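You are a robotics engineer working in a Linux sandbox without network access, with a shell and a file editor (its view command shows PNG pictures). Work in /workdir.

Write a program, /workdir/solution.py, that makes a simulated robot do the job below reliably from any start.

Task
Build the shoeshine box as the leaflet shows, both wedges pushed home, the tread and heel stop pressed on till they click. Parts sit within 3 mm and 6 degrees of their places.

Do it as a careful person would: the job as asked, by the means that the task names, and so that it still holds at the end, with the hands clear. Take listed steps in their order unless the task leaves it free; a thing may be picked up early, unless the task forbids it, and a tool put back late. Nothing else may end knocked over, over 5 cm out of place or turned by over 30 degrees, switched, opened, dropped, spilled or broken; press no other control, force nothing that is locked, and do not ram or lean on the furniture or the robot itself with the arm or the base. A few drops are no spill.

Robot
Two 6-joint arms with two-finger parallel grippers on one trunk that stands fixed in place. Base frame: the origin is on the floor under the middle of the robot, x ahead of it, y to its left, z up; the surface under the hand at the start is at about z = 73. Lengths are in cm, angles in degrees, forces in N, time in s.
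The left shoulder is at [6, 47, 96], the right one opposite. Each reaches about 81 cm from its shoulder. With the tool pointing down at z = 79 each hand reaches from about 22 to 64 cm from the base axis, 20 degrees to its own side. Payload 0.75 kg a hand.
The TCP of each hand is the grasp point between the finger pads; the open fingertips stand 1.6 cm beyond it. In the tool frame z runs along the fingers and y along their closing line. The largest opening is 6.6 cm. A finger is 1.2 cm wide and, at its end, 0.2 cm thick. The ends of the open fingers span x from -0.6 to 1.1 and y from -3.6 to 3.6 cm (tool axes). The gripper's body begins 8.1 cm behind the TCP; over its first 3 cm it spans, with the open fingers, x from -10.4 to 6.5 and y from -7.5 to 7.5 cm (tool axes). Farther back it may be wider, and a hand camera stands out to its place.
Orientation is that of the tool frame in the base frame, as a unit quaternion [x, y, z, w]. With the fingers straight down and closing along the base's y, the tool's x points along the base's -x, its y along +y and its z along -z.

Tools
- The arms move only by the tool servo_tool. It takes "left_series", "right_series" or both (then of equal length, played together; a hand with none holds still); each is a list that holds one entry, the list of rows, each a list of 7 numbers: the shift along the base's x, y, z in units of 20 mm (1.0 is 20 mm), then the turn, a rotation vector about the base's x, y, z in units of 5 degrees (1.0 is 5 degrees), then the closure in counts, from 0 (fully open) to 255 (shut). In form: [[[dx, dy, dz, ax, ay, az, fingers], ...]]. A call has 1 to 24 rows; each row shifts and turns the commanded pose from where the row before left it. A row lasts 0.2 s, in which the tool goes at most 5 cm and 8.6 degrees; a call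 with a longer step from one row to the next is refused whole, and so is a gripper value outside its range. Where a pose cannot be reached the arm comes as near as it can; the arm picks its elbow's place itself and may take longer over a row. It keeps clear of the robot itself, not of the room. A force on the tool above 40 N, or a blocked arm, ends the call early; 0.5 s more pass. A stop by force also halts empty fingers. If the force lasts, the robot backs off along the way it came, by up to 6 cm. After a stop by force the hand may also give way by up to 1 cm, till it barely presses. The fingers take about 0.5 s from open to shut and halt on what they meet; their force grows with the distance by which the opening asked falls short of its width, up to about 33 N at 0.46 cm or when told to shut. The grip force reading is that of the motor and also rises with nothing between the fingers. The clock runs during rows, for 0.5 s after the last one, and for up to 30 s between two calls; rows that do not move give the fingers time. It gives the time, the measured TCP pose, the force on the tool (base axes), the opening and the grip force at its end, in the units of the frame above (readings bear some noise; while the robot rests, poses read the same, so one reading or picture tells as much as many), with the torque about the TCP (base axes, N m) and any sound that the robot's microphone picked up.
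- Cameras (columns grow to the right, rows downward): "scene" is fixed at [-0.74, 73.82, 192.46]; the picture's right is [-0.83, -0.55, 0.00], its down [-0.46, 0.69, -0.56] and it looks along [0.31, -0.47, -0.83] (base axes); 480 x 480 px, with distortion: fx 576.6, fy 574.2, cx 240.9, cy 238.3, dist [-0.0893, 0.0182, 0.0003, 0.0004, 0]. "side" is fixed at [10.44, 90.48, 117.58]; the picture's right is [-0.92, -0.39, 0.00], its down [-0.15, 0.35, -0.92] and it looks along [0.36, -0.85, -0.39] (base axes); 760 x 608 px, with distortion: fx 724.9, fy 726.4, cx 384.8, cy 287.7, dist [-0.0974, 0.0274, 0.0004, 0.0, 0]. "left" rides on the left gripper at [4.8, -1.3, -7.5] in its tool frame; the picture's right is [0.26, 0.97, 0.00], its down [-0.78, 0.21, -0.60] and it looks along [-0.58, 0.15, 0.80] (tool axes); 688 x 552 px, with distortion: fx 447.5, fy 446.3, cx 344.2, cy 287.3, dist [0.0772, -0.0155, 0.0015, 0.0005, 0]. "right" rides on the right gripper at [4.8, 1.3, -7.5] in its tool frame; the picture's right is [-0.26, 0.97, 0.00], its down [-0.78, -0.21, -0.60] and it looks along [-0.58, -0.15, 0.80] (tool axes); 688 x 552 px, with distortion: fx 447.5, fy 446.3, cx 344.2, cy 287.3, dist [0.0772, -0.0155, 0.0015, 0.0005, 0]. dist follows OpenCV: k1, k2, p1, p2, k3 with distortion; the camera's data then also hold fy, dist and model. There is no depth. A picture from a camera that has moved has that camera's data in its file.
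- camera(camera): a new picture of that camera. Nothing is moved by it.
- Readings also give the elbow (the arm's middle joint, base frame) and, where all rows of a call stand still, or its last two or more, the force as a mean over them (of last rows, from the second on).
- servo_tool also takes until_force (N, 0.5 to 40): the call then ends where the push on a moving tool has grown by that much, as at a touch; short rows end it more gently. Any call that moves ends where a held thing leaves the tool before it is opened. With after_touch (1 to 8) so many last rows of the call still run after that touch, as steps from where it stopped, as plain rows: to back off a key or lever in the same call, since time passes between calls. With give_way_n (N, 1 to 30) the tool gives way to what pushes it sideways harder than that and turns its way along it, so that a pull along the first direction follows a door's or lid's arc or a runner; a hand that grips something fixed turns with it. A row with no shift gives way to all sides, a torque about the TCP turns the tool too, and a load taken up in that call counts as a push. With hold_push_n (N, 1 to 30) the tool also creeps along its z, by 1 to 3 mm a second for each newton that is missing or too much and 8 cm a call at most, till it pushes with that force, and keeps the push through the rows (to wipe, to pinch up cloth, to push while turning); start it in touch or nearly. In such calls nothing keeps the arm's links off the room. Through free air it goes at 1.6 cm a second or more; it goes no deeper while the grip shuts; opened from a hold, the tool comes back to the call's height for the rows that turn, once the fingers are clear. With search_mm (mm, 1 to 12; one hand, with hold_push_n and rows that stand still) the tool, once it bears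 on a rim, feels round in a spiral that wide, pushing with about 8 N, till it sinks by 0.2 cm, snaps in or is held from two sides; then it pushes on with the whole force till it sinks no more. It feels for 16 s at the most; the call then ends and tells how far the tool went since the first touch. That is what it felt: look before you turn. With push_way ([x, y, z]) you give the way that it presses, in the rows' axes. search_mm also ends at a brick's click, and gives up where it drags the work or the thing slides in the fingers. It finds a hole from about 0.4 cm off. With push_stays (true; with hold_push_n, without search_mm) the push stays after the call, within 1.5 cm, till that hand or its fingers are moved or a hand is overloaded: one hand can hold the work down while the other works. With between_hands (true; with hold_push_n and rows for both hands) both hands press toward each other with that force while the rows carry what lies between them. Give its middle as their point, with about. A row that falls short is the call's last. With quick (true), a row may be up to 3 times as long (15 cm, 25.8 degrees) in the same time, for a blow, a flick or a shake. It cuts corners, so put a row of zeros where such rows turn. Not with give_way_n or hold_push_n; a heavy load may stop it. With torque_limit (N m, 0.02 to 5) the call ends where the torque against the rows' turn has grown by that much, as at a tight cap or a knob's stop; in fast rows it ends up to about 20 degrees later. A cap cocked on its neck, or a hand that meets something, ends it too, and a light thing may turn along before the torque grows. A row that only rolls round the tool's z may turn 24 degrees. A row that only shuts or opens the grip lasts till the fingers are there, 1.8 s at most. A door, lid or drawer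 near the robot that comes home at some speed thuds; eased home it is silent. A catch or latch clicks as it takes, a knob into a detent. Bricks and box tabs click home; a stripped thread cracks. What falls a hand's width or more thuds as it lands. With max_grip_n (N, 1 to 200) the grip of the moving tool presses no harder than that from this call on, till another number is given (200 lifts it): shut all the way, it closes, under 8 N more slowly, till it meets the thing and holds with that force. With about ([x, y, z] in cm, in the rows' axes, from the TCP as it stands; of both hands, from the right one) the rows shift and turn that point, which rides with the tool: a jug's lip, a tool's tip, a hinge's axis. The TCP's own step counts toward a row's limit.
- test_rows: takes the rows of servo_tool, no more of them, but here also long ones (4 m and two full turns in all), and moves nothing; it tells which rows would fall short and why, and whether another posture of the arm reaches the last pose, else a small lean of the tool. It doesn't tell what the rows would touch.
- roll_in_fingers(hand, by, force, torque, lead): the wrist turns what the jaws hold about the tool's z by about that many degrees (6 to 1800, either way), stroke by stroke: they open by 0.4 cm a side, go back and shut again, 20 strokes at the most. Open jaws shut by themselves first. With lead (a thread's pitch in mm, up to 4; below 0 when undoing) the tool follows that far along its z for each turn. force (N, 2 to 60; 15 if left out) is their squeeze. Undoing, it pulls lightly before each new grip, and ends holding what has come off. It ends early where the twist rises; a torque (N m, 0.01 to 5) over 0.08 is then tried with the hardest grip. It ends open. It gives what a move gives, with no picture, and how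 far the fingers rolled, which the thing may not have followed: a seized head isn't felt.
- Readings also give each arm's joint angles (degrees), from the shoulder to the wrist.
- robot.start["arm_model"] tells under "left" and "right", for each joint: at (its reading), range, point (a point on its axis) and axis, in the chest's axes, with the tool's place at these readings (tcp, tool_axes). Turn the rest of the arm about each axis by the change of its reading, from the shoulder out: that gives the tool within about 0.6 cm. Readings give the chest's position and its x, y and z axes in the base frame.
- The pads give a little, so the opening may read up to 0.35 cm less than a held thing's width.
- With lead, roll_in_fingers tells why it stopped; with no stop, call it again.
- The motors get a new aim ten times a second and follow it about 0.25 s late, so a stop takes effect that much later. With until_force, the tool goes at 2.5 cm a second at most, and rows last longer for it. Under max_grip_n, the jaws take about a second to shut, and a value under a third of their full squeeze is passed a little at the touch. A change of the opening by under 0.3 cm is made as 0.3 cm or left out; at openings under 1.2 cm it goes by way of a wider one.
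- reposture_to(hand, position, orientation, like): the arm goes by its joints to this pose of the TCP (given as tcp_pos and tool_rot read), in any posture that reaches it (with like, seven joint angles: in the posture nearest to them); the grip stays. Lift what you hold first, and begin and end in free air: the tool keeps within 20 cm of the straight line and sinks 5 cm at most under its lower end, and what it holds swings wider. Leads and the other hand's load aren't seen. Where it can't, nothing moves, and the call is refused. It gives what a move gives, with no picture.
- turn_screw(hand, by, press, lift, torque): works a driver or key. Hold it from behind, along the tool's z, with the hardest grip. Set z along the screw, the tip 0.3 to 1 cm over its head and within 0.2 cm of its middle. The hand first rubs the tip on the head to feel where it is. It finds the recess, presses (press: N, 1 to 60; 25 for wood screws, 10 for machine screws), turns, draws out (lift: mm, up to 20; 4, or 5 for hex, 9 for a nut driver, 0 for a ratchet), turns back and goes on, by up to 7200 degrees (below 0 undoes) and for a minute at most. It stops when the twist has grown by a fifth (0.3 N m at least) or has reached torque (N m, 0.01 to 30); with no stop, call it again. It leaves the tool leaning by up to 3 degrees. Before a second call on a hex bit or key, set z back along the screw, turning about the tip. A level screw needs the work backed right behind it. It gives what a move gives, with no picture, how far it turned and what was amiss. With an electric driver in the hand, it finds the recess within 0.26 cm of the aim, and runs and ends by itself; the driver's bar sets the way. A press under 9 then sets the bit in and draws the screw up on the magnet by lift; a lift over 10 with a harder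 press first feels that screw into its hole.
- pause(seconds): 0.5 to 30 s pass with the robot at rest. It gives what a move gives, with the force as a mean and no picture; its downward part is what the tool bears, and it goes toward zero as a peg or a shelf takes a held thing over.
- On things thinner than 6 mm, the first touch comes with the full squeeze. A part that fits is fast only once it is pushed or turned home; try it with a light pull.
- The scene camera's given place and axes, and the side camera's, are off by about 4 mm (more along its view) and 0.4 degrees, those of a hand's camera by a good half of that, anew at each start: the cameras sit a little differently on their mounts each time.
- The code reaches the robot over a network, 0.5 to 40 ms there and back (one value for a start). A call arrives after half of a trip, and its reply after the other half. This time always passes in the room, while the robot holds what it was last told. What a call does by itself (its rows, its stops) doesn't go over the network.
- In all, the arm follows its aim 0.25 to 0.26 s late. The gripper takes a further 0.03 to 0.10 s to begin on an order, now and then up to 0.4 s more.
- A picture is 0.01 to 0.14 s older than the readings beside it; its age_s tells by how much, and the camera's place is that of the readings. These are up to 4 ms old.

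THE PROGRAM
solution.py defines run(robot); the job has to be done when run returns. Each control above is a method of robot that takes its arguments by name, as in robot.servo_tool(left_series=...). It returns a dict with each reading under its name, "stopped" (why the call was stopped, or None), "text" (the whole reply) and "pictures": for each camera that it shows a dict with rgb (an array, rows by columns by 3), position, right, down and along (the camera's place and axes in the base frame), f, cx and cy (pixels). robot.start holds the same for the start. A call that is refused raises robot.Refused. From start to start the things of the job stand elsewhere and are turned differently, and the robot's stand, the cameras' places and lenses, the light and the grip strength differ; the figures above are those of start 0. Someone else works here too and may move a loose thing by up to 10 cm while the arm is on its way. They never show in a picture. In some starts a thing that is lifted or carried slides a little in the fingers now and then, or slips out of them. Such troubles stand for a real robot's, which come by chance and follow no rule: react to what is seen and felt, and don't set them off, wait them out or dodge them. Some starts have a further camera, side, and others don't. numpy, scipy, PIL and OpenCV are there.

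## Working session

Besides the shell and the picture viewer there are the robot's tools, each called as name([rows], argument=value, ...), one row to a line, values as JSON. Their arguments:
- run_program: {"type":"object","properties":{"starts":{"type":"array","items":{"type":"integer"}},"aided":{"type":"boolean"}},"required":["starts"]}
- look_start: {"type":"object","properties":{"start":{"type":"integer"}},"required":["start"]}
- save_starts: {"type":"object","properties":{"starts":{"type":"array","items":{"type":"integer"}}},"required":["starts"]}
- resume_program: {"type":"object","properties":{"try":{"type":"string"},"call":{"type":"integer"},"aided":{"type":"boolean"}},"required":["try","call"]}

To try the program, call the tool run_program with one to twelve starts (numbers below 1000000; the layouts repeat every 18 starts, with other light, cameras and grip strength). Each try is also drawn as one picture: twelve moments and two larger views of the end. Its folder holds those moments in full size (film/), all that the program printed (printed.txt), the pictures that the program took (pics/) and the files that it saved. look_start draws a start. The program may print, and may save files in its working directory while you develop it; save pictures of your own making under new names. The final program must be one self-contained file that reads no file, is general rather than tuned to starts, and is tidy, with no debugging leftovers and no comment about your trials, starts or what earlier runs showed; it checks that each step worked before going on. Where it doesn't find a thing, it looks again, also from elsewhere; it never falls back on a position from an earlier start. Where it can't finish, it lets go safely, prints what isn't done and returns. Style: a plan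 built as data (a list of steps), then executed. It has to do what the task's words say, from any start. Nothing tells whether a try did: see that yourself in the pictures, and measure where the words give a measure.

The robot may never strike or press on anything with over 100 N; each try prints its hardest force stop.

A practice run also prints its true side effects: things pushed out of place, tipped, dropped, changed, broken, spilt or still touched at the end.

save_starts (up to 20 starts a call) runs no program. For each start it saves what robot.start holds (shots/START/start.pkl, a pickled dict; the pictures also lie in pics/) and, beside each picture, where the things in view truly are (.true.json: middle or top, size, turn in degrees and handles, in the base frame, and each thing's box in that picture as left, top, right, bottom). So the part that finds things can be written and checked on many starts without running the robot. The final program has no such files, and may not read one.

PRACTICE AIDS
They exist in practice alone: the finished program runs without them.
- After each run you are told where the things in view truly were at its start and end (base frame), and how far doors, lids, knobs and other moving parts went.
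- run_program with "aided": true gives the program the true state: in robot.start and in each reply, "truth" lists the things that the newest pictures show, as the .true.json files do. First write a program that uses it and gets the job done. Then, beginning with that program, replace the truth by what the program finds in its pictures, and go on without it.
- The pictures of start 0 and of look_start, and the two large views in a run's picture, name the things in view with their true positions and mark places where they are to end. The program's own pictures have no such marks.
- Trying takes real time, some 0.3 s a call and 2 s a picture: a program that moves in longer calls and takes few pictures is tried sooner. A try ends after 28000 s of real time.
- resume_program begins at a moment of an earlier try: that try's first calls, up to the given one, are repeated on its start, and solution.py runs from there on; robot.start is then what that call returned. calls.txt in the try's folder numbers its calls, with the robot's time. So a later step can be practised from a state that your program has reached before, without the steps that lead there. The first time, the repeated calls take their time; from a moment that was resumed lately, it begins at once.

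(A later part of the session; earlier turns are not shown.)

View /tmp/a.png

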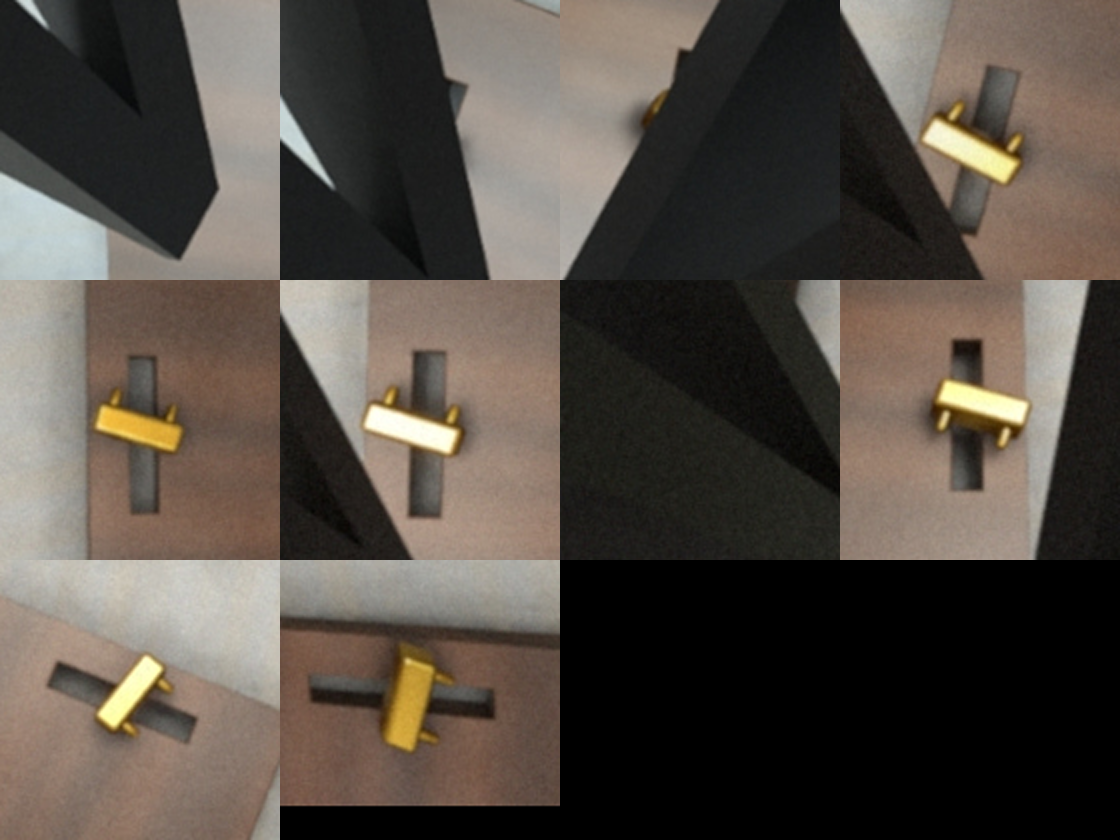

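```bash
cd /workdir && sed -n '/^def outline/,$p' src/20_vision.py | sed -n 1,175p
```

```text
def outline(view, thing, things, most):
    """Points of the thing's edges that the view shows, their directions, and their weights."""
    if thing in view.drift:
        then = Thing(thing.kind, view.drift[thing] @ thing.pose)
        thing, things = then, [then if other is thing else other for other in things]
    rows = thing.kind.edges
    eye = carry(inverse(thing.pose), view.eye)
    sight = unit(eye - rows[:, :3])
    facing = np.stack([(rows[:, k:k + 3] * sight).sum(1) for k in (6, 9)])
    rim = (facing[0] > 0) != (facing[1] > 0)
    kept = rim | ((rows[:, 14] > 0) & (facing.min(0) > 0.1))
    rows, sight, rim = rows[kept], sight[kept], rim[kept]
    outward, across = unit(rows[:, 6:9] + rows[:, 9:12]), np.cross(rows[:, 3:6], sight)
    across_unit = unit(across) * np.sign((across * outward).sum(1, keepdims=True))
    points = carry(thing.pose, rows[:, :3] + across_unit * rows[:, 13:14])
    length = rows[:, 12] * np.linalg.norm(across, axis=1)
    pixels = length * view.matrix[0, 0] / np.linalg.norm(points - view.eye, axis=1)
    probes = points + 0.04 * outward @ thing.pose[:3, :3].T
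    shown = np.flatnonzero(view.shows(probes, things) & (probes[:, 2] > TABLE - 0.1))
    stride = len(shown) // most + 1
    shown = shown[::stride]
    weight = np.minimum(pixels[shown] * stride / 4, 1) * np.where(rim[shown], 1, 0.5)
    return points[shown], rows[shown, 3:6] @ thing.pose[:3, :3].T, weight


def edge_peaks(image, pixels, normals, width):
    """Offsets along each normal of the strongest edges that run across it, and their strengths from 0 to 1."""
    steps = np.arange(-width - 1, width + 1.1, 0.5)
    tangents = normals[:, ::-1] * (1, -1)
    line = pixels[:, None] + steps[:, None] * normals[:, None]
    left, middle, right = (sample(image, line + k * tangents[:, None]) for k in (-1.2, 0, 1.2))
    profile = (left + middle + right) / 3
    across = ((profile[:, 2:] - profile[:, :-2]) ** 2).sum(-1)
    along = ((left - right)[:, 1:-1] ** 2).sum(-1) / 2.4 ** 2
    slope = np.sqrt(across)
    before, here, after = slope[:, :-2], slope[:, 1:-1], slope[:, 2:]
    clean = np.maximum(across - 5 * along - 3, 0)[:, 1:-1] ** 0.5
    strength = np.where((here > before) & (here >= after), clean / (clean + 5), 0)
    offset = steps[2:-2] + 0.25 * (after - before) / np.maximum(2 * here - before - after, 1e-6)
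    order = np.argsort(-strength, 1)[:, :PEAKS]
    strength = np.take_along_axis(strength, order, 1)
    return np.where(strength > 0, np.take_along_axis(offset, order, 1), 99), strength


class Evidence:
    """For edge points of the groups in all views: where edges lie near them, and how the unknowns move them."""

    def __init__(self, views, groups, things, view_spreads, width, most):
        columns = 6 * (len(groups) + len(views))
        parts = []
        for v, view in enumerate(views):
            found = [(g, *outline(view, thing, things, most))
                     for g, group in enumerate(groups) for thing in group.things]
            owner = np.concatenate([np.full(len(f[1]), f[0]) for f in found])
            points, ways, weight = (np.concatenate([f[k] for f in found]) for k in (1, 2, 3))
            if len(points) == 0:
                continue
            pixels = view.project(points)[0]
            flow = np.stack([view.project(points + 0.01 * axis)[0] - pixels for axis in (X, Y, Z)], -1) * 100
            normals = unit(np.einsum("nij,nj->ni", flow, ways))[:, ::-1] * (1, -1)
            pull = np.einsum("ni,nij->nj", normals, flow)
            pivots = np.array([group.pivot for group in groups])[owner]
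            of_group, of_view = (np.c_[pull, np.radians(np.cross(points - p, pull))] for p in (pivots, view.eye))
            of_group = np.einsum("ni,nij->nj", of_group, np.array([group.spread for group in groups])[owner])
            image = cv2.GaussianBlur(view.rgb.astype(np.float32), (0, 0), 0.6)
            parts.append((owner, np.full(len(owner), len(groups) + v), of_group, -of_view @ view_spreads[v], weight,
                          *edge_peaks(image, pixels, normals, width)))
        if not parts:
            parts = [(np.zeros(0, int),) * 2 + (np.zeros((0, 6)),) * 2 + (np.zeros(0),) + (np.zeros((0, PEAKS)),) * 2]
        self.group, self.view, self.of_group, self.of_view, self.weight, self.offset, self.strength = (
            np.concatenate(column) for column in zip(*parts))
        self.columns = columns

    def moved(self, x):
        return (self.of_group * x[self.group]).sum(1) + (self.of_view * x[self.view]).sum(1)

    def match(self, moved, blur, rows=slice(None)):
        """For each point, the miss to the edge that suits it best, and how well that one suits."""
        miss = self.offset[rows] - moved[..., None]
        suits = self.strength[rows] / (1 + (miss / blur) ** 2) ** 2
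        best = suits.argmax(-1)[..., None]
        return np.take_along_axis(miss, best, -1)[..., 0], np.take_along_axis(suits, best, -1)[..., 0]

    def search(self, x, block, blur, random):
        """Tries many values for the six unknowns of one group or view, polishes the best and keeps the winner."""
        rows = np.flatnonzero((self.group == block) | (self.view == block))
        rows = rows[::len(rows) // 400 + 1]
        if len(rows) < 8:
            return
        lever = np.where(self.group[rows, None] == block, self.of_group[rows], self.of_view[rows]).astype(np.float32)
        rest, weight = self.moved(x)[rows] - lever @ x[block], self.weight[rows]
        loose = np.linalg.norm(lever, axis=0) > 0.7 * np.sqrt(len(rows))
        if not loose.any():
            return

        def scores(tries, width):
            suits = self.match(rest + tries @ lever.T, width, rows)[1]
            return suits @ weight - 0.01 * weight.sum() * (tries ** 2).sum(1)

        tries = np.vstack([x[block], np.where(loose, random.normal(0, 1.1, (60 * loose.sum() ** 2, 6)), x[block])])
        tries = np.vstack([tries[:1], tries[np.argsort(-scores(tries, 2 * blur))[:12]]])
        for width in blur * np.array([2, 2, 1.5, 1.5, 1, 1]):
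            miss, suits = self.match(rest + tries @ lever.T, width, rows)
            weighted = (suits * weight / width ** 2)[..., None] * lever
            normal = np.swapaxes(weighted, 1, 2) @ lever + np.eye(6)
            right = np.einsum("tni,tn->ti", weighted, miss) - tries
            tries = tries + np.linalg.solve(normal, right[..., None])[..., 0]
        x[block] = tries[scores(tries, blur).argmax()]

    def normal_equations(self, x, blur):
        miss, suits = self.match(self.moved(x), blur)
        weight = suits * self.weight / blur ** 2 / 2
        normal, right = np.zeros((self.columns, self.columns)), np.zeros(self.columns)
        pair = self.group * self.columns + self.view
        for key in np.unique(pair):
            rows = pair == key
            index = np.r_[6 * (key // self.columns) + np.arange(6), 6 * (key % self.columns) + np.arange(6)]
            lever = np.c_[self.of_group[rows], self.of_view[rows]]
            normal[np.ix_(index, index)] += (lever.T * weight[rows]) @ lever
            right[index] += (lever.T * weight[rows]) @ miss[rows]
        return normal, right


def fit(views, groups, things, width=12, view_spread=1.0, calibration=None, most=200):
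    """Moves the groups, and a little the cameras, till the things' edges lie on edges in the pictures.

    With a calibration, that one is refined as well.
    """
    random, count = np.random.default_rng(0), len(groups)
    view_spreads = [np.diag(VIEW_SPREAD * s) for s in np.broadcast_to(view_spread, len(views))]
    for group in groups:
        if group.pivot is None:
            group.pivot = np.mean([thing.middle for thing in group.things], 0)
    prior = np.eye(6 * (count + len(views)))
    if calibration:
        levers = np.vstack([np.zeros((6 * count, 2 * len(FAULTS)))]
                           + [np.linalg.solve(scale, view.levers() / 2) for view, scale in zip(views, view_spreads)])
        prior = np.linalg.inv(prior + levers @ levers.T)
    total = np.zeros((count + len(views), 6))
    for reach, blurs in ((width, (2.5, 2, 1.5, 1.2, 1)), (4, (1.2, 1, 0.8, 0.8, 0.8))):
        evidence = Evidence(views, groups, things, view_spreads, reach, most)
        x = np.zeros_like(total)
        for block in [*range(len(x)), *range(count)] if reach > 4 else ():
            evidence.search(x, block, 1.2, random)
        for blur in blurs:
            normal, right = evidence.normal_equations(x, blur)
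            x += np.linalg.solve(normal + prior, right - prior @ (total + x).ravel()).reshape(-1, 6)
        total += x
        for group, step in zip(groups, x):
            twist = group.spread @ step
            motion = nudged(frame(place=group.pivot), twist) @ frame(place=-group.pivot)
            group.pivot = group.pivot + twist[:3]
            for thing in group.things:
                thing.pose = motion @ thing.pose
        for view, scale, step in zip(views, view_spreads, x[count:]):
            view.pose = nudged(view.pose, scale @ step)
    suits = evidence.match(evidence.moved(x), 1.5)[1]
    for g, group in enumerate(groups):
        weight = evidence.weight * (evidence.group == g)
        group.seen = weight.sum()
        group.support = weight @ np.minimum(suits * 1.5, 1) / max(group.seen, 1)
    if calibration:
        faults = np.concatenate([linkage.fault for linkage in calibration.values()])
        calibration.update(linkages(faults + levers.T @ prior @ total.ravel() / 2))


def grain(image):
    """For each pixel, the direction of the edge through it as a vector of twice its angle, short for a faint edge."""
    dx, dy = (cv2.Sobel(image, cv2.CV_32F, *order) / 8 for order in ((1, 0), (0, 1)))
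    xx, yy, xy = (dx * dx).sum(-1), (dy * dy).sum(-1), (dx * dy).sum(-1)
    return np.dstack([yy - xx, -2 * xy]) / (xx + yy + 9)[..., None]


def scan(views, group, things, count=3):
    """The few best motions, of many within the group's spread, for bringing its outline onto edges."""
```

```bash
cd /workdir && cat > /tmp/q.py <<'E'
exec(open('dev/lab.py').read())
run='029_start97'; shop=ck(run,56); V=list(views(run,shop.rig.calibration,0,56).values())
known=shop.scene.things; print([(t.kind.name,t.middle) for t in known if t.kind in (FLOOR,HEEL)])
L=logof(run); print([t for t in L[0][2]['truth'] if 'heel' in t['name']])
orig=tried; tr=[]
def tried(views,things,known,lift,tilt,free):
    b=orig(views,things,known,lift,tilt,free); t=things[0]
    print('%.2f'%b,t.middle,t.pose[2,:3],'foot %.2f'%footing(t,known),'sunk',max(np.mean(o.distance(t.skin)<-0.15) for o in known),round(heading(t.pose))); tr.append((b,t)); return b
found=find(V,shop.table,lying_ways(HEEL),known,True)
b,t=max(tr,key=lambda p:p[0]); ims=[]
for v in nearest_views(V,[t],known):
    ims.append(crop(v,overlay(v,[t],3,known+[t]),t.middle,55,3))
sheet(ims,4)
E
timeout 200 python /tmp/q.py
```

```text
[('floor', array([46.55, -0.77, 73.85]))]
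[{'name': 'brass heel stop', 'centre': [43.5, -13.0, 75.4], 'size': [1.4, 4.0, 2.2], 'yaw': -151.0, 'tilt': 90, 'foot_top_z': [74.7, 76.1]}]
-0.41 [ 43.83 -12.32  73.61] [-0.  1. -0.] foot -0.70 sunk 0.5238095238095238 64
0.45 [ 43.87 -12.32  75.38] [ 0.  1. -0.] foot 0.04 sunk 0.0 70
0.33 [ 43.97 -12.36  75.24] [-0.13  0.99  0.06] foot -0.34 sunk 0.023809523809523808 68
-0.52 [ 43.6  -12.23  73.68] [-0.  1. -0.] foot -0.73 sunk 0.5238095238095238 -116
0.35 [ 43.27 -12.65  75.4 ] [0. 1. 0.] foot 0.06 sunk 0.0 -117
0.29 [ 43.43 -12.38  75.39] [ 0.    1.   -0.06] foot -0.02 sunk 0.0 -117
0.28 [ 43.74 -12.29  75.36] [ 0.11  0.97 -0.2 ] foot -0.34 sunk 0.07142857142857142 67
0.45 [ 43.82 -12.33  75.4 ] [-0.09  0.99 -0.1 ] foot -0.12 sunk 0.0 69
-0.39 [ 44.25 -12.51  74.  ] [-0. -0. -1.] foot -0.82 sunk 0.3333333333333333 70
0.39 [ 44.26 -12.45  75.76] [ 0.  0. -1.] foot 0.00 sunk 0.0 71
-0.08 [ 44.3  -12.43  75.21] [-0.16  0.09 -0.98] foot -0.70 sunk 0.19047619047619047 69
-0.34 [ 44.25 -12.51  74.  ] [ 0.  0. -1.] foot -0.82 sunk 0.2857142857142857 -110
0.40 [ 44.26 -12.46  75.76] [-0. -0. -1.] foot 0.00 sunk 0.0 -109
-0.10 [ 44.33 -12.39  75.28] [ 0.12 -0.14 -0.98] foot -0.73 sunk 0.19047619047619047 -113
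0.13 [ 44.23 -12.39  75.51] [ 0.02 -0.01 -1.  ] foot -0.27 sunk 0.2619047619047619 64
0.10 [ 44.19 -12.33  75.74] [-0.23 -0.29 -0.93] foot -0.50 sunk 0.07142857142857142 62
-0.17 [ 44.12 -12.56  74.18] [0. 0. 1.] foot -0.74 sunk 0.35714285714285715 63
0.46 [ 44.51 -12.46  75.96] [-0.  0.  1.] foot 0.20 sunk 0.0 63
0.05 [ 44.21 -12.44  74.86] [ 0.11 -0.03  0.99] foot -0.65 sunk 0.19047619047619047 66
-0.12 [ 44.12 -12.56  74.18] [-0. -0.  1.] foot -0.74 sunk 0.30952380952380953 -117
0.45 [ 44.51 -12.46  75.96] [ 0. -0.  1.] foot 0.20 sunk 0.0 -117
0.06 [ 44.22 -12.44  74.85] [-0.1   0.04  0.99] foot -0.66 sunk 0.16666666666666666 -114
0.02 [ 44.21 -12.48  74.85] [-0.13  0.14  0.98] foot -0.74 sunk 0.19047619047619047 65
0.12 [ 44.32 -12.56  75.29] [0.46 0.11 0.88] foot -0.50 sunk 0.14285714285714285 58
-0.40 [ 44.12 -12.44  73.64] [-0.  1.  0.] foot -0.69 sunk 0.5238095238095238 66
0.45 [ 43.86 -12.32  75.39] [ 0.  1. -0.] foot 0.05 sunk 0.0 70
0.46 [ 43.84 -12.34  75.32] [-0.06  1.   -0.03] foot -0.14 sunk 0.0 67
-0.53 [ 43.61 -12.23  73.67] [-0.  1. -0.] foot -0.74 sunk 0.5476190476190477 -114
0.30 [ 43.65 -11.89  75.41] [-0.  1. -0.] foot 0.07 sunk 0.0 -117
0.30 [ 43.66 -11.91  75.45] [-0.01  1.   -0.06] foot 0.06 sunk 0.0 -117
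0.41 [ 43.65 -12.3   75.44] [ 0.01  0.99 -0.15] foot -0.08 sunk 0.0 63
0.24 [ 43.77 -12.31  75.26] [ 0.15  0.98 -0.11] foot -0.40 sunk 0.11904761904761904 67
-0.36 [ 44.24 -12.44  74.01] [ 0.  0. -1.] foot -0.82 sunk 0.30952380952380953 -115
0.39 [ 44.18 -12.43  75.68] [-0. -0. -1.] foot -0.08 sunk 0.0 -115
0.13 [ 44.12 -12.54  75.66] [-0.16 -0.08 -0.98] foot -0.40 sunk 0.14285714285714285 -112
-0.40 [ 44.22 -12.46  73.99] [-0. -0. -1.] foot -0.84 sunk 0.3333333333333333 65
0.38 [ 44.13 -12.38  75.8 ] [ 0. -0. -1.] foot 0.04 sunk 0.0 63
0.14 [ 44.11 -12.53  75.66] [ 0.16  0.09 -0.98] foot -0.40 sunk 0.14285714285714285 67
0.10 [ 44.2  -12.56  75.53] [-0.17 -0.05 -0.98] foot -0.48 sunk 0.14285714285714285 -111
0.20 [ 44.36 -12.42  75.59] [ 0.15 -0.06 -0.99] foot -0.45 sunk 0.07142857142857142 -114
-0.16 [ 44.12 -12.56  74.18] [0. 0. 1.] foot -0.74 sunk 0.35714285714285715 63
0.45 [ 44.51 -12.46  75.96] [0. 0. 1.] foot 0.21 sunk 0.0 63
0.44 [ 44.49 -12.44  76.02] [0.01 0.1  1.  ] foot 0.27 sunk 0.0 63
-0.11 [ 44.12 -12.56  74.18] [-0. -0.  1.] foot -0.74 sunk 0.30952380952380953 -117
0.46 [ 44.51 -12.46  75.96] [ 0. -0.  1.] foot 0.20 sunk 0.0 -117
0.45 [ 44.49 -12.44  76.02] [-0.01 -0.1   1.  ] foot 0.25 sunk 0.0 -117
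0.06 [ 44.18 -12.42  74.76] [0.07 0.04 1.  ] foot -0.62 sunk 0.23809523809523808 66
0.05 [ 44.39 -12.81  74.76] [-0.08 -0.18  0.98] foot -0.60 sunk 0.19047619047619047 65
-0.31 [ 44.13 -13.84  74.07] [-0.  0.  1.] foot -0.80 sunk 0.14285714285714285 -107
-1.15 [ 44.57 -14.1   79.18] [0.75 0.28 0.6 ] foot 2.73 sunk 0.0 -108
-0.31 [ 44.13 -13.84  74.07] [ 0. -0.  1.] foot -0.80 sunk 0.14285714285714285 73
-1.23 [ 44.62 -14.03  79.4 ] [-0.7  -0.3   0.65] foot 2.94 sunk 0.0 71
-0.92 [ 44.4  -12.52  79.13] [0.82 0.1  0.56] foot 2.61 sunk 0.0 -121
-0.72 [ 44.26 -12.72  78.63] [0.62 0.01 0.78] foot 2.22 sunk 0.0 -118
   0    found heel stop [0.38 0.34] [ 43.87 -12.32  75.38] [ 0.  1. -0.]
```

View /tmp/a.png

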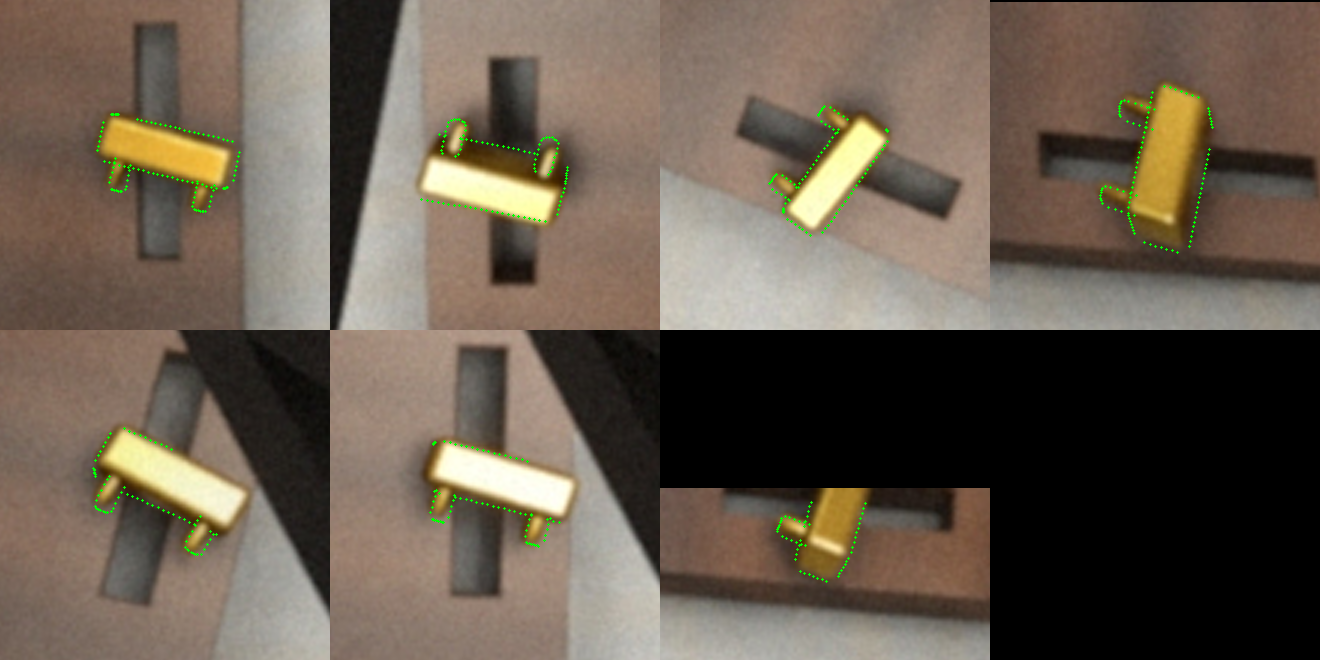

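```bash
cd /workdir && for k in "heel stop" pillar wedge tread; do echo "== $k"; grep -h "found $k" runs/02[5-9]*/out.txt | sed 's/.*found [a-z ]*\[//; s/\].*//' | python -c "
import sys,numpy as np
v=np.array([max(map(float,l.split())) for l in sys.stdin]); print(len(v),np.histogram(v,np.arange(0,1.01,0.05))[0])"; done; grep "found heel" runs/02[5-9]*/out.txt | awk '{print}' | python -c "
import sys,re
for l in sys.stdin:
    m=re.search(r'stop \[([^\]]*)\]',l); v=max(map(float,m.group(1).split()))
    if v<0.52: print(l.strip()[5:150])"
```

```text
== heel stop
193 [ 0  0  0  0  0  0  1  4  1  0  2  6  9 32 25 46 50 17  0  0]
== pillar
334 [ 1  0  1  1  1  1  1  6  5  2  2 15 21 88 87 71 27  4  0  0]
== wedge
104 [ 0  0  0  0  0  0  1  0  1  1  0  0  0  2  0  7 22 20 50  0]
== tread
133 [ 0  0  0  0  0  0  0  0  0  1  0  0  2 14 22 29 38 20  6  1]
029_start97/out.txt:  56    found heel stop [0.38 0.33] [ 43.83 -12.31  75.37] [ 0.  1. -0.]
029_start97/out.txt: 168    found heel stop [0.31 0.34] [ 44.5  -11.93  75.31] [-0.  1.  0.]
029_start97/out.txt: 269    found heel stop [0.4  0.36] [40.79 -9.54 75.38] [-0.  1. -0.]
029_start97/out.txt: 312    found heel stop [0.37 0.33] [41.48 -9.62 75.91] [-0. -0.  1.]
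029_start97/out.txt: 387    found heel stop [0.38 0.33] [40.61 -9.48 75.52] [ 0.  1. -0.]
029_start97/out.txt: 432    found heel stop [0.38 0.33] [40.61 -9.5  75.54] [ 0.  1. -0.]
```

```bash
cd /workdir && bash dev/cut.sh 029_start108 880 1070 "fit\|stock" 200 | head -70
```

```text
 880 at grasp [0.07 0.05 -0.07 0.1 -0.17 0.09]
 881 closed 0.89 1.0 [0.06 0.06 -0.07 0.27 -0.17 0.09]
 881 travels [(0.41260652585682867), (0.41382508297221293)]
 884 lean 2 [(0.37), (0.58)] [([-0.08, -0.37, 0.04]), ([-0.08, 0.58, -0.02])] [[-11.1, 10.7, 0.4], [2.1, 0.1, 2.9]] None
 885 lean 3 [(0.49), (0.62)] [([-0.05, -0.49, -0. ]), ([-0.1 , 0.61, -0.01])] [[-5.7, 7.3, 1.2], [-12.2, -14.3, 0.3]] None
 886 lean 4 [(0.56), (0.64)] [([-0.04, -0.56, -0.01]), ([-0.1 , 0.64, -0.01])] [[-3.0, 5.5, 1.7], [-9.1, -12.2, 0.8]] None
 887 lean 4 [(0.6), (0.67)] [([-0.04, -0.6 , -0.02]), ([-0.11, 0.66, -0.01])] [[-2.4, 5.8, 1.2], [-8.1, -10.4, 0.6]] None
 888 lean 4 [(0.62), (0.69)] [([-0.04, -0.62, -0.02]), ([-0.12, 0.68, -0.02])] [[-9.6, 12.1, 0.3], [-8.6, -12.2, -0.4]] None
 901 MISFIT wedge [0.24 0.01 0.07] [-0.01 0.1 -0.18] 0.88
 908 MISFIT wedge [0.37 -0. 0.07] [1.53 -0.23 -0.1 ] 0.89
 908 ==== checkpoint put in the pillar no. 1 clock 2048.4 cpu 260
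 916 hint pillar 0.08 [-0.03 -0.16 -0.01]
 916 scan pillar 0.08 [-0.03 -0.16 -0.01]
 916 scan pillar 0.08 [-0.03 -0.16 -0.01]
 916 found pillar [0.15 0.67] [28.99 -34.17 74.46] [0.29 0.96 -0. ]
 922 hint pillar 0.63 [0.07 -0. 0. ]
 922 found pillar [0.7 0.57] [29.06 -34.17 74.47] [-0.02 1. -0. ]
 922 grasp right pillar 3.71 3.0 [0.02 -0.38 -0.92] [0.88 0.28 -0.38] [70.45 43.71 75.57 -90.04 44.02 110.07]
 930 at grasp [0.12 -0. -0.03 -0.06 -0.06 0.33]
 931 closed 2.54 3.0 [0.09 -0.02 -0.02 -0.13 -0. 0.16]
put in the pillar no. 1: the right arm stopped: stopped in row 7 (right hand): the held thing left the tool; the commanded pose is now the measured one
 933 ==== checkpoint put in the pillar no. 1 clock 2114.9 cpu 275
 986 hint side board 0.81 [0.02 -0.01 -0.03]
 986 hint footrest 0.87 [-0. 0.01 0.01]
 986 hint tread 0.97 [0.03 -0.04 -0.04]
 986 hint pillar 0.7 [-0.09 -0.05 0.06]
 986 found pillar [0.77 0.68] [25.21 -38.27 75.83] [0.01 -0. 1. ]
 986 hint heel stop 0.77 [-0.01 -0.02 -0. ]
 986 found heel stop [0.84 0.75] [30.06 -17.89 73.67] [0. 1. -0.05]
 986 hint pillar 0.07 [-0.15 0.05 0.01]
 986 scan pillar 0.07 [-0.15 0.05 0.01]
 986 scan pillar 0.07 [-0.15 0.05 0.01]
 986 found pillar [0.14 0.37 0.33] [28.15 -40.76 74.47] [0. 1. 0.]
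 986 ==== checkpoint put in the pillar no. 1 clock 2218.9 cpu 340
 992 hint pillar 0.04 [0.09 0.06 -0.04]
 992 scan pillar 0.09 [-0.77 -0.16 0. ]
 992 scan pillar 0.09 [-0.77 -0.16 0. ]
 992 found pillar [0.16 0.43 0.28] [28.14 -40.64 74.29] [0.11 0.99 0.12]
1000 hint pillar 0.05 [-0.05 -0.05 -0.01]
1000 scan pillar 0.05 [-0.05 -0.05 -0.01]
1000 scan pillar 0.1 [-1.64 -0.51 0.05]
1000 found pillar [0.17 0.35 0.12] [28.14 -40.66 74.2 ] [-0.48 0.87 0.12]
put in the pillar no. 1: the pillar is not where it was
1000 ==== checkpoint put in the pillar no. 1 clock 2288.6 cpu 374
1051 hint side board 0.89 [0. 0.01 0.02]
1051 hint footrest 0.87 [-0.01 0. -0. ]
1051 hint tread 0.97 [-0.02 0.01 -0.01]
1051 hint pillar 0.71 [-0. -0.01 -0.01]
1051 found pillar [0.78 0.68] [25.21 -38.28 75.83] [0.01 -0.01 1. ]
1051 hint heel stop 0.8 [-0.01 -0. -0.02]
1051 found heel stop [0.87 0.79] [30.05 -17.9 73.65] [0. 1. -0.05]
1051 found pillar [0.39 0.33] [28.15 -40.76 74.43] [-0. 1. -0.]
1051 ==== checkpoint put in the pillar no. 1 clock 2404.0 cpu 433
1057 hint pillar 0.05 [0.09 0.06 0.01]
1057 scan pillar 0.05 [0.09 0.06 0.01]
1057 scan pillar 0.05 [0.09 0.06 0.01]
1057 found pillar [0.12 0.38 0.15] [28.15 -40.65 74.32] [0.07 0.99 0.11]
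1065 hint pillar 0.06 [0.09 0.24 -0.02]
1065 scan pillar 0.06 [0.09 0.24 -0.02]
1065 scan pillar 0.06 [0.09 0.24 -0.02]
1065 found pillar [0.13 0.41 0.18] [28.12 -40.65 74.29] [-0.41 0.9 -0.12]
put in the pillar no. 1: the pillar is not where it was
1065 ==== checkpoint put in the pillar no. 1 clock 2478.6 cpu 469
```

```bash
cd /workdir && grep -n "pillar\|checkpoint\|rake\|aside" runs/029_start108/out.txt | sed -n 1,40p | cut -c1-200; cat > /tmp/q.py <<'E'
exec(open('dev/lab.py').read())
run='029_start108'; L=logof(run); last={}
for i,(n,kw,r) in enumerate(L):
    for t in r.get('truth',[]):
        if t['name']=='pillar':
            k=tuple(np.round(t['centre'],0))
            if k not in last: print(i,t['centre'],t['tilt']); last[k]=1
shop=ck(run,1000); V=views(run,shop.rig.calibration,986,1000)
p=np.array([28.15,-40.7,74.3])
sheet([crop(v,v.rgb[...,::-1].copy(),p,130)[::-1,::-1] for v in V.values()],3,1.3)
E
timeout 200 python /tmp/q.py
```

```text
1:   0 ==== checkpoint find the kit clock 0.0 cpu 1
8:  56    found pillar [0.75] [41.14 -9.23 75.8 ] [-0.  0.  1.]
9:  56    found pillar [0.69] [51.8  -8.33 75.76] [ 0. -0.  1.]
13:  56 ==== checkpoint lay the floor ready clock 109.3 cpu 70
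17:  72  rake bridge left [ 1.   -0.05  0.  ] [ 2.2  -0.11  0.  ]
18:  79   raked [-0.58 -0.46  0.44 -0.41  0.07 -0.5 ] [-4.4, 3.2, -1.0]
21:  89 move aside pillar [41.14 -9.23 75.8 ]
22:  98    hint pillar 0.67 [0.02 0.02 0.01]
23:  98    found pillar [0.74 0.68] [41.16 -9.21 75.81] [0. 0. 1.]
25:  98  grasp right pillar 0.04 3.0 [-0.  0. -1.] [ 0.  0. -1.] [ 46.2   23.09 121.13  -3.68  34.23  -0.67]
26: 101   fit 1 | pillar 1 87 0.73 [-0.02 -0.03  0.03  0.17 -0.22  0.05]
29: 112   fit 1 | pillar 1 80 0.63 [-0.08  0.08  0.01  0.34  0.48  0.2 ]
30: 123    hint pillar 0.79 [ 0.03  0.13 -0.03]
31: 123    found pillar [0.86 0.79] [ 30.67 -23.    75.74] [ 0. -0.  1.]
33: 123 move aside pillar [51.8  -8.33 75.76]
34: 131    hint pillar 0.66 [-0.04 -0.01  0.06]
35: 131    found pillar [0.73 0.64] [51.76 -8.34 75.82] [0. 0. 1.]
37: 131  grasp right pillar 0.98 3.0 [ 0.19  0.33 -0.92] [-0.33 -0.19 -0.92] [ 28.15  20.55 132.53  -5.83  47.85  -1.98]
38: 133   fit 1 | pillar 1 47 0.93 [ 0.04 -0.03  0.01  0.02 -0.03 -0.01]
41: 144   fit 1 | pillar 1 42 0.75 [ 0.06  0.05  0.04 -1.53 -0.55  0.09]
42: 156    hint pillar 0.77 [-0.14 -0.04 -0.  ]
43: 156    found pillar [0.84 0.72] [ 25.31 -38.22  75.77] [-0. -0.  1.]
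45: 156 move aside heel stop [ 43.53 -15.59  74.08]
63: 217 ==== checkpoint put in the end board no. 1 clock 556.0 cpu 160
82: 278 ==== checkpoint put in the end board no. 2 clock 703.0 cpu 169
101: 342 ==== checkpoint put in the side board no. 1 clock 850.4 cpu 176
127: 404 ==== checkpoint put in the side board no. 2 clock 988.9 cpu 188
152: 469 ==== checkpoint put in the divider no. 1 clock 1142.2 cpu 199
176: 531 ==== checkpoint put in the divider no. 2 clock 1279.6 cpu 209
201: 590 ==== checkpoint put in the bridge clock 1404.8 cpu 218
202: 590 move aside tread [29.99  8.32 74.46]
239: 687 ==== checkpoint put in the wedge no. 1 clock 1600.2 cpu 237
267: 781 ==== checkpoint put in the wedge no. 2 clock 1804.5 cpu 251
297: 861 ==== checkpoint push the wedges home clock 1965.2 cpu 258
316: 908 ==== checkpoint put in the pillar no. 1 clock 2048.4 cpu 260
317: 916    hint pillar 0.08 [-0.03 -0.16 -0.01]
318: 916    scan pillar 0.08 [-0.03 -0.16 -0.01]
319: 916    scan pillar 0.08 [-0.03 -0.16 -0.01]
320: 916    found pillar [0.15 0.67] [ 28.99 -34.17  74.46] [ 0.29  0.96 -0.  ]
321: 922    hint pillar 0.63 [ 0.07 -0.    0.  ]
0 [41.4, -9.1, 75.8] 0
0 [52.0, -8.1, 75.8] 0
108 [41.3, -9.1, 76.6] 1
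109 [41.2, -9.2, 80.2] 1
110 [34.1, -19.2, 81.8] 1
111 [31.0, -23.0, 78.9] 1
113 [31.0, -23.0, 76.3] 0
140 [52.0, -8.1, 76.6] 1
141 [52.0, -8.0, 80.0] 1
142 [39.4, -17.0, 84.7] 6
143 [26.1, -38.3, 78.6] 1
145 [25.9, -38.5, 76.2] 0
252 [28.7, -34.2, 74.5] 90
801 [29.6, -34.2, 74.5] 90
931 [29.6, -34.2, 74.6] 89
932 [29.7, -34.1, 75.5] 89
933 [28.7, -40.6, 74.3] 97
```

View /tmp/a.png

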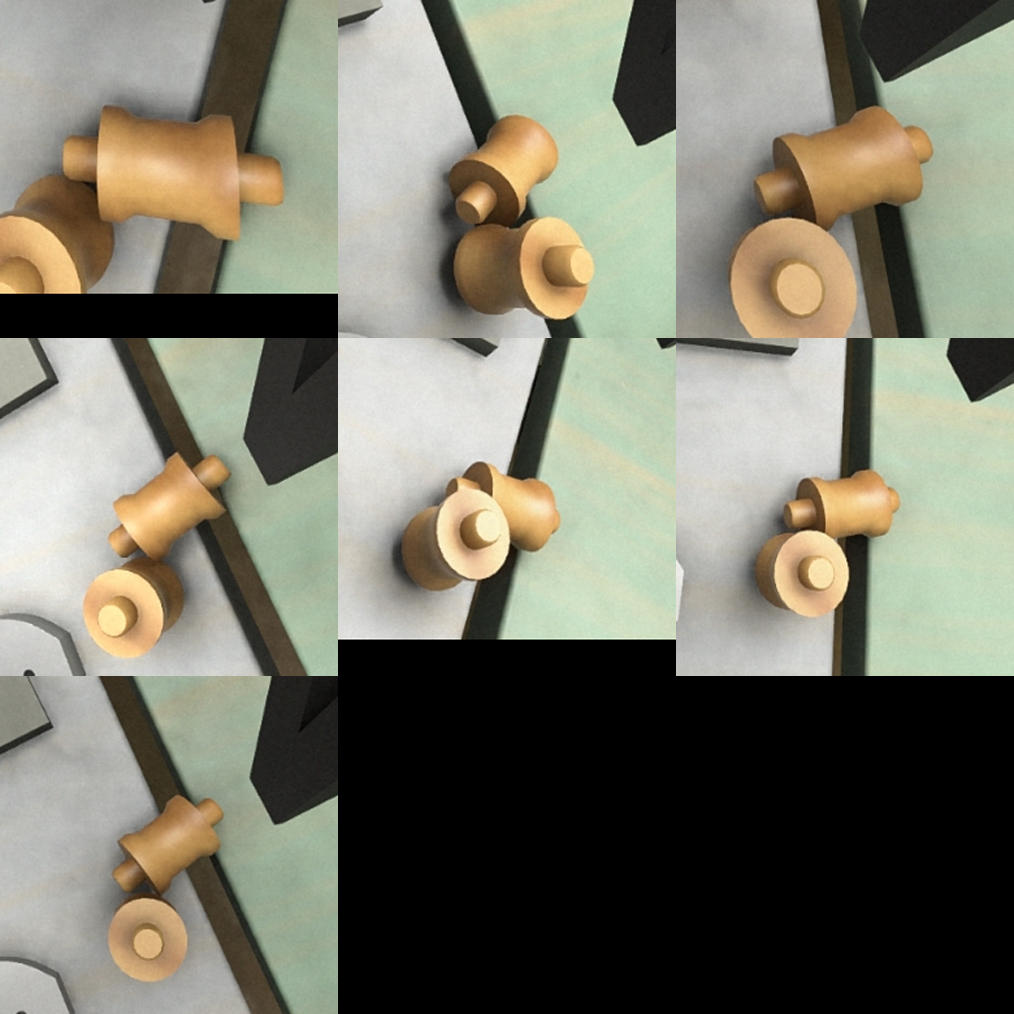

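```bash
cd /workdir && cat > /tmp/q.py <<'E'
exec(open('dev/lab.py').read())
import re
inv={k.name:n for n,k in NAMES.items()}
for f in sorted(glob.glob('runs/02[4-9]_*/out.txt')):
    run=f.split('/')[1]; rows=[]
    for l in open(f):
        m=re.match(r'\s*(\d+)\s+found ([a-z ]+) \[([^\]]*)\] \[([^\]]*)\]',l)
        if m:
            b=max(map(float,m[3].split()))
            if b<0.56: rows.append((int(m[1]),m[2],b,np.array(list(map(float,m[4].split())))))
    if not rows: continue
    L=readlog(f'runs/{run}/log.pkl')
    for n,k,b,p in rows:
        T=[t for i in range(max(n-60,0),min(n+3,len(L))) for t in L[i][2].get('truth',[]) if t['name']==inv.get(k)]
        T=T[-12:]
        d=min([np.linalg.norm(np.array(t['centre'])-p) for t in T],default=99)
        print(run[1:3],run[9:],n,k,b,p,'err %.1f'%d)
E
timeout 500 python /tmp/q.py
```

```text
24 36 139 pillar 0.27 [51.85 -8.43 75.81] err 7.9
24 36 148 pillar 0.49 [ 56.05 -15.24  74.52] err 0.6
24 39 106 tread 0.33 [ 53.2  -35.43  76.17] err 0.6
24 39 116 tread 0.38 [ 52.58 -36.58  75.41] err 1.0
24 39 168 tread 0.16 [51.26 27.25 80.65] err 63.2
24 39 831 wedge 0.53 [ 76.51 -20.85  73.5 ] err 11.4
24 39 1467 pillar 0.54 [ 45.02 -33.12  74.55] err 0.2
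24 43 56 heel stop 0.53 [ 43.92 -12.32  75.28] err 0.8
24 43 75 heel stop 0.53 [ 43.96 -12.32  75.42] err 0.8
24 43 1162 tread 0.26 [53.53 26.78 76.82] err 37.8
24 43 1170 tread 0.35 [53.43 26.77 73.34] err 38.5
24 43 1230 tread 0.39 [43.14 29.53 73.95] err 40.8
24 43 1242 tread 0.39 [43.27 29.47 73.85] err 40.7
24 43 1301 tread 0.51 [47.74 28.24 73.67] err 39.3
24 43 1316 tread 0.5 [25.77 34.24 74.03] err 50.1
24 44 56 pillar 0.54 [ 57.17 -44.85  76.02] err 0.3
26 64 487 side board 0.15 [49.51  5.11 78.1 ] err 15.8
26 64 487 side board 0.21 [54.05 -8.38 80.37] err 5.8
26 64 487 end board 0.26 [50.6   1.58 84.  ] err 4.9
26 64 487 end board 0.28 [50.91  1.84 84.18] err 4.9
26 64 487 wedge 0.4 [ 37.87 -19.98  73.68] err 1.0
26 64 487 pillar 0.29 [ 61.89 -11.12  75.9 ] err 9.4
26 64 548 side board 0.16 [55.22 -8.94 78.01] err 4.0
26 64 548 side board 0.16 [52.95  3.84 78.06] err 12.3
26 64 548 end board 0.26 [49.32  1.44 84.02] err 6.5
26 64 548 end board 0.26 [50.45  2.66 84.04] err 5.6
26 64 548 wedge 0.35 [58.78 -5.08 73.67] err 13.0
26 64 548 pillar 0.18 [ 61.55 -11.83  75.8 ] err 8.7
26 64 609 side board 0.14 [51.32  4.74 78.07] err 14.5
26 64 609 side board 0.18 [61.57 -9.37 76.4 ] err 3.6
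26 64 609 end board 0.2 [23.35 11.48 83.87] err 31.5
26 64 609 end board 0.17 [51.04  2.41 84.06] err 5.7
26 64 609 wedge 0.48 [53.43 -8.06 75.8 ] err 9.6
26 64 609 pillar 0.23 [ 72.31 -11.51  75.53] err 14.5
26 64 618 side board 0.55 [64.88  4.29 73.4 ] err 0.2
26 67 799 bridge 0.36 [32.69  1.66 73.52] err 74.3
26 67 809 bridge 0.29 [32.2   1.66 73.65] err 74.5
26 67 821 bridge 0.4 [32.21  4.   73.75] err 74.2
26 67 872 bridge 0.37 [32.72  3.79 73.62] err 74.1
26 67 883 bridge 0.39 [32.2   2.49 73.79] err 74.5
26 67 894 bridge 0.29 [33.46  3.68 73.71] err 74.1
26 67 946 bridge 0.34 [32.71  2.07 73.51] err 74.2
26 67 956 bridge 0.34 [32.2   1.66 73.67] err 74.5
26 67 968 bridge 0.4 [32.94  3.59 73.59] err 74.0
26 69 207 pillar 0.47 [ 31.86 -17.08  74.46] err 0.5
26 72 166 pillar 0.46 [ 30.85 -19.58  74.5 ] err 0.4
27 75 56 pillar 0.54 [ 33.55 -32.36  75.81] err 0.2
27 76 56 heel stop 0.54 [ 43.71 -15.75  75.07] err 0.7
27 79 56 heel stop 0.54 [ 43.83 -12.36  75.43] err 0.7
28 85 1345 pillar 0.03 [50.28 -0.14 91.28] err 11.0
28 85 1345 footrest 0.13 [43.61  6.49 90.22] err 28.6
28 85 1413 footrest 0.14 [38.62  9.18 82.16] err 31.9
28 85 1421 footrest 0.27 [46.95 29.94 74.67] err 41.0
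28 85 1473 pillar 0.14 [ 78.24 -16.89  75.77] err 42.8
28 85 1479 footrest 0.3 [75.26 -8.24 73.62] err 10.2
28 85 1487 footrest 0.46 [70.95 -6.99 75.45] err 5.4
28 88 56 pillar 0.52 [57.58 -4.77 75.78] err 0.2
29 108 986 pillar 0.37 [ 28.15 -40.76  74.47] err 0.6
29 108 992 pillar 0.43 [ 28.14 -40.64  74.29] err 0.6
29 108 1000 pillar 0.35 [ 28.14 -40.66  74.2 ] err 0.6
29 108 1051 pillar 0.39 [ 28.15 -40.76  74.43] err 0.6
29 108 1057 pillar 0.38 [ 28.15 -40.65  74.32] err 0.6
29 108 1065 pillar 0.41 [ 28.12 -40.65  74.29] err 0.6
29 108 1116 pillar 0.38 [ 28.16 -40.75  74.43] err 0.6
29 108 1122 pillar 0.41 [ 28.16 -40.64  74.32] err 0.5
29 108 1131 pillar 0.39 [ 28.14 -40.63  74.3 ] err 0.6
29 108 1182 pillar 0.38 [ 28.15 -40.75  74.42] err 0.6
29 108 1188 pillar 0.42 [ 28.15 -40.65  74.29] err 0.6
29 108 1196 pillar 0.4 [ 28.12 -40.66  74.21] err 0.6
29 95 93 tread 0.48 [58.65 -5.81 74.52] err 1.0
29 97 56 heel stop 0.38 [ 43.83 -12.31  75.37] err 0.8
29 97 168 heel stop 0.34 [ 44.5  -11.93  75.31] err 0.8
29 97 269 heel stop 0.4 [40.79 -9.54 75.38] err 0.7
29 97 312 heel stop 0.37 [41.48 -9.62 75.91] err 1.3
29 97 387 heel stop 0.38 [40.61 -9.48 75.52] err 0.8
29 97 432 heel stop 0.38 [40.61 -9.5  75.54] err 0.7
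```

```bash
cd /workdir && cat > /tmp/q.py <<'E'
exec(open('dev/lab.py').read())
run='029_start108'; L=logof(run); last=None
for i,(n,kw,r) in enumerate(L[:260]):
    for t in r.get('truth',[]):
        if t['name']=='pillar' and i>112 and 27<t['centre'][0]<35 and t['centre'][1]>-36:
            if t['centre']!=last: print(i,t['centre'],t['tilt']); last=t['centre']
            seen=i
    if 156<i<260 and any(t['name']=='pillar' for t in r.get('truth',[])): print(i,[t['centre'] for t in r['truth'] if t['name']=='pillar'],r.get('right_tcp_pos')) if i%6==0 else None
E
timeout 200 python /tmp/q.py; sed -n 45,64p runs/029_start108/out.txt | cut -c1-160; grep -n "colour\|^[A-Z]* = Kind" src/10_parts.py | cut -c1-150
```

```text
113 [31.0, -23.0, 76.3] 0
114 [31.0, -23.1, 75.8] 0
115 [31.1, -23.0, 75.8] 0
162 [[31.1, -23.0, 75.8], [25.9, -38.3, 75.8]] [41.72, -17.64, 82.74]
168 [[31.1, -23.0, 75.8], [25.9, -38.3, 75.8]] [43.11, -16.09, 77.16]
174 [[31.1, -23.0, 75.8], [25.9, -38.3, 75.8]] [43.53, -15.66, 78.75]
180 [[31.1, -23.0, 75.8], [25.9, -38.3, 75.8]] [28.86, -17.83, 74.72]
186 [[31.1, -23.0, 75.8], [25.9, -38.3, 75.8]] [37.05, -12.03, 88.52]
192 [[31.1, -23.0, 75.8], [25.9, -38.3, 75.8]] [39.73, -23.23, 85.63]
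198 [[31.1, -23.0, 75.8], [25.9, -38.3, 75.8]] [39.74, -23.23, 85.7]
204 [[31.1, -23.0, 75.8], [25.9, -38.3, 75.8]] [39.75, -23.24, 85.72]
210 [[31.1, -23.0, 75.8], [25.9, -38.3, 75.8]] [30.48, -49.28, 108.58]
216 [[31.1, -23.0, 75.8], [25.9, -38.3, 75.8]] [30.45, -49.27, 108.58]
222 [[31.1, -23.0, 75.8], [25.9, -38.3, 75.8]] [30.44, -49.26, 108.6]
228 [[31.1, -23.0, 75.8], [25.9, -38.3, 75.8]] [30.42, -49.25, 108.64]
234 [[31.1, -23.0, 75.8], [25.9, -38.3, 75.8]] [30.42, -49.25, 108.65]
240 [[31.1, -23.0, 75.8], [25.9, -38.3, 75.8]] [30.41, -49.25, 108.66]
246 [[31.1, -23.0, 75.8], [25.9, -38.3, 75.8]] None
252 [28.7, -34.2, 74.5] 90
252 [[28.7, -34.2, 74.5], [25.8, -38.3, 75.8]] [37.73, -19.83, 84.85]
258 [[28.7, -34.2, 74.5], [25.8, -38.3, 75.8]] [25.11, -8.52, 87.77]
 156 move aside heel stop [ 43.53 -15.59  74.08]
 163    hint heel stop 0.71 [ 0.04  0.07 -0.12]
 163    found heel stop [0.78 0.71] [ 43.57 -15.52  73.96] [ 0.01 -0.02 -1.  ]
 163  direct inf stop 19.11 [ 30.04 -17.7   74.1 ]
 163  grasp right heel stop 8.73 4.0 [ 0.01  0.4  -0.92] [-0.17  0.69 -0.7 ] [  31.08   34.55  126.43   81.77   42.2  -152.75]
 165   fit 1 | heel stop 1 79 0.98 [ 0.01 -0.06 -0.02 -0.45  0.27  0.11]
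 171   at grasp [ 0.08 -0.02  0.    0.09 -0.23  0.01]
 172   closed 3.89 4.0 [ 0.07 -0.01 -0.    0.14 -0.2   0.06]
 178   fit 1 | heel stop 1 64 0.75 [-0.04  0.06  0.06 -0.67 -0.28 -0.5 ]
 191    hint heel stop 0.78 [ 0.09 -0.42  0.03]
 191    found heel stop [0.85 0.75] [ 30.07 -17.87  73.68] [-0.01  1.   -0.05]
 191 site 6.46 [43.  2.] 91.0 from [47.53 10.23] -81.74 to -89.0 False
 191  drag left 0.0 13 [-0.   -0.   -1.   45.43 23.15 75.25]
 195   fit 1 | floor 1 112 0.72 [-0.03 -0.09 -0.03 -0.06 -0.02 -0.  ]
 199   at grasp [-0.03 -0.03 -0.    0.04  0.01 -0.18]
 200   closed 1.82 1.84 [-0.02 -0.02 -0.   -0.07  0.01 -0.29]
 217    hint floor 0.81 [ 0.35 -0.11  0.01]
 217 site 3.94 [43.12  1.31] 92.93 from [43.12  1.31] -87.07 to -87.07 False
 217 ==== checkpoint put in the end board no. 1 clock 556.0 cpu 160
 226    hint end board 0.87 [0.   0.01 0.  ]
109:    """A sort of thing: its shape as it sits in the box, its colour, the rolls about its x with which it
112:    def __init__(self, name, prisms, colour=None, rolls=(0,), turns=(0, 180), over=(0,), count=1):
113:        self.name, self.prisms, self.colour, self.rolls, self.count = name, prisms, colour, rolls, count
137:FLOOR = Kind("floor", [Prism([oblong(28, 16), oblong(1.32, 7.15, 11.5), oblong(1.32, 7.15, -11.5)], 0, 1.7)], "brown")
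138:END = Kind("end board", board(
141:SIDE = Kind("side board", board(
143:DIVIDER = Kind("divider", board([*notch(6.2, 1.0, 0, 3.5), (8, 0), (8, 7)], 0.9), "tan", (0, 90, 180), count=2)
144:BRIDGE = Kind("bridge", [Prism(
147:WEDGE = Kind("wedge", [Prism(
150:PILLAR = Kind("pillar", [
154:FOOTREST = Kind("footrest", [Prism(
157:TREAD = Kind("tread", [Prism([mirrored(TREAD_END)], 0, 0.7, spacing=0.2),
159:HEEL = Kind("heel stop", [Prism([oblong(3.6, 1.0)], 0.2, 1.2, radius=0.2, spacing=0.15),
164:RACK = Kind("rack", [Prism([oblong(16, 31)], 0, 0.8),
166:TRAY = Kind("fittings board", [
169:PLATFORM = Kind("platform", [Prism([oblong(14, 120, 11.2)], 78.3, 83.3, spacing=20)])
```

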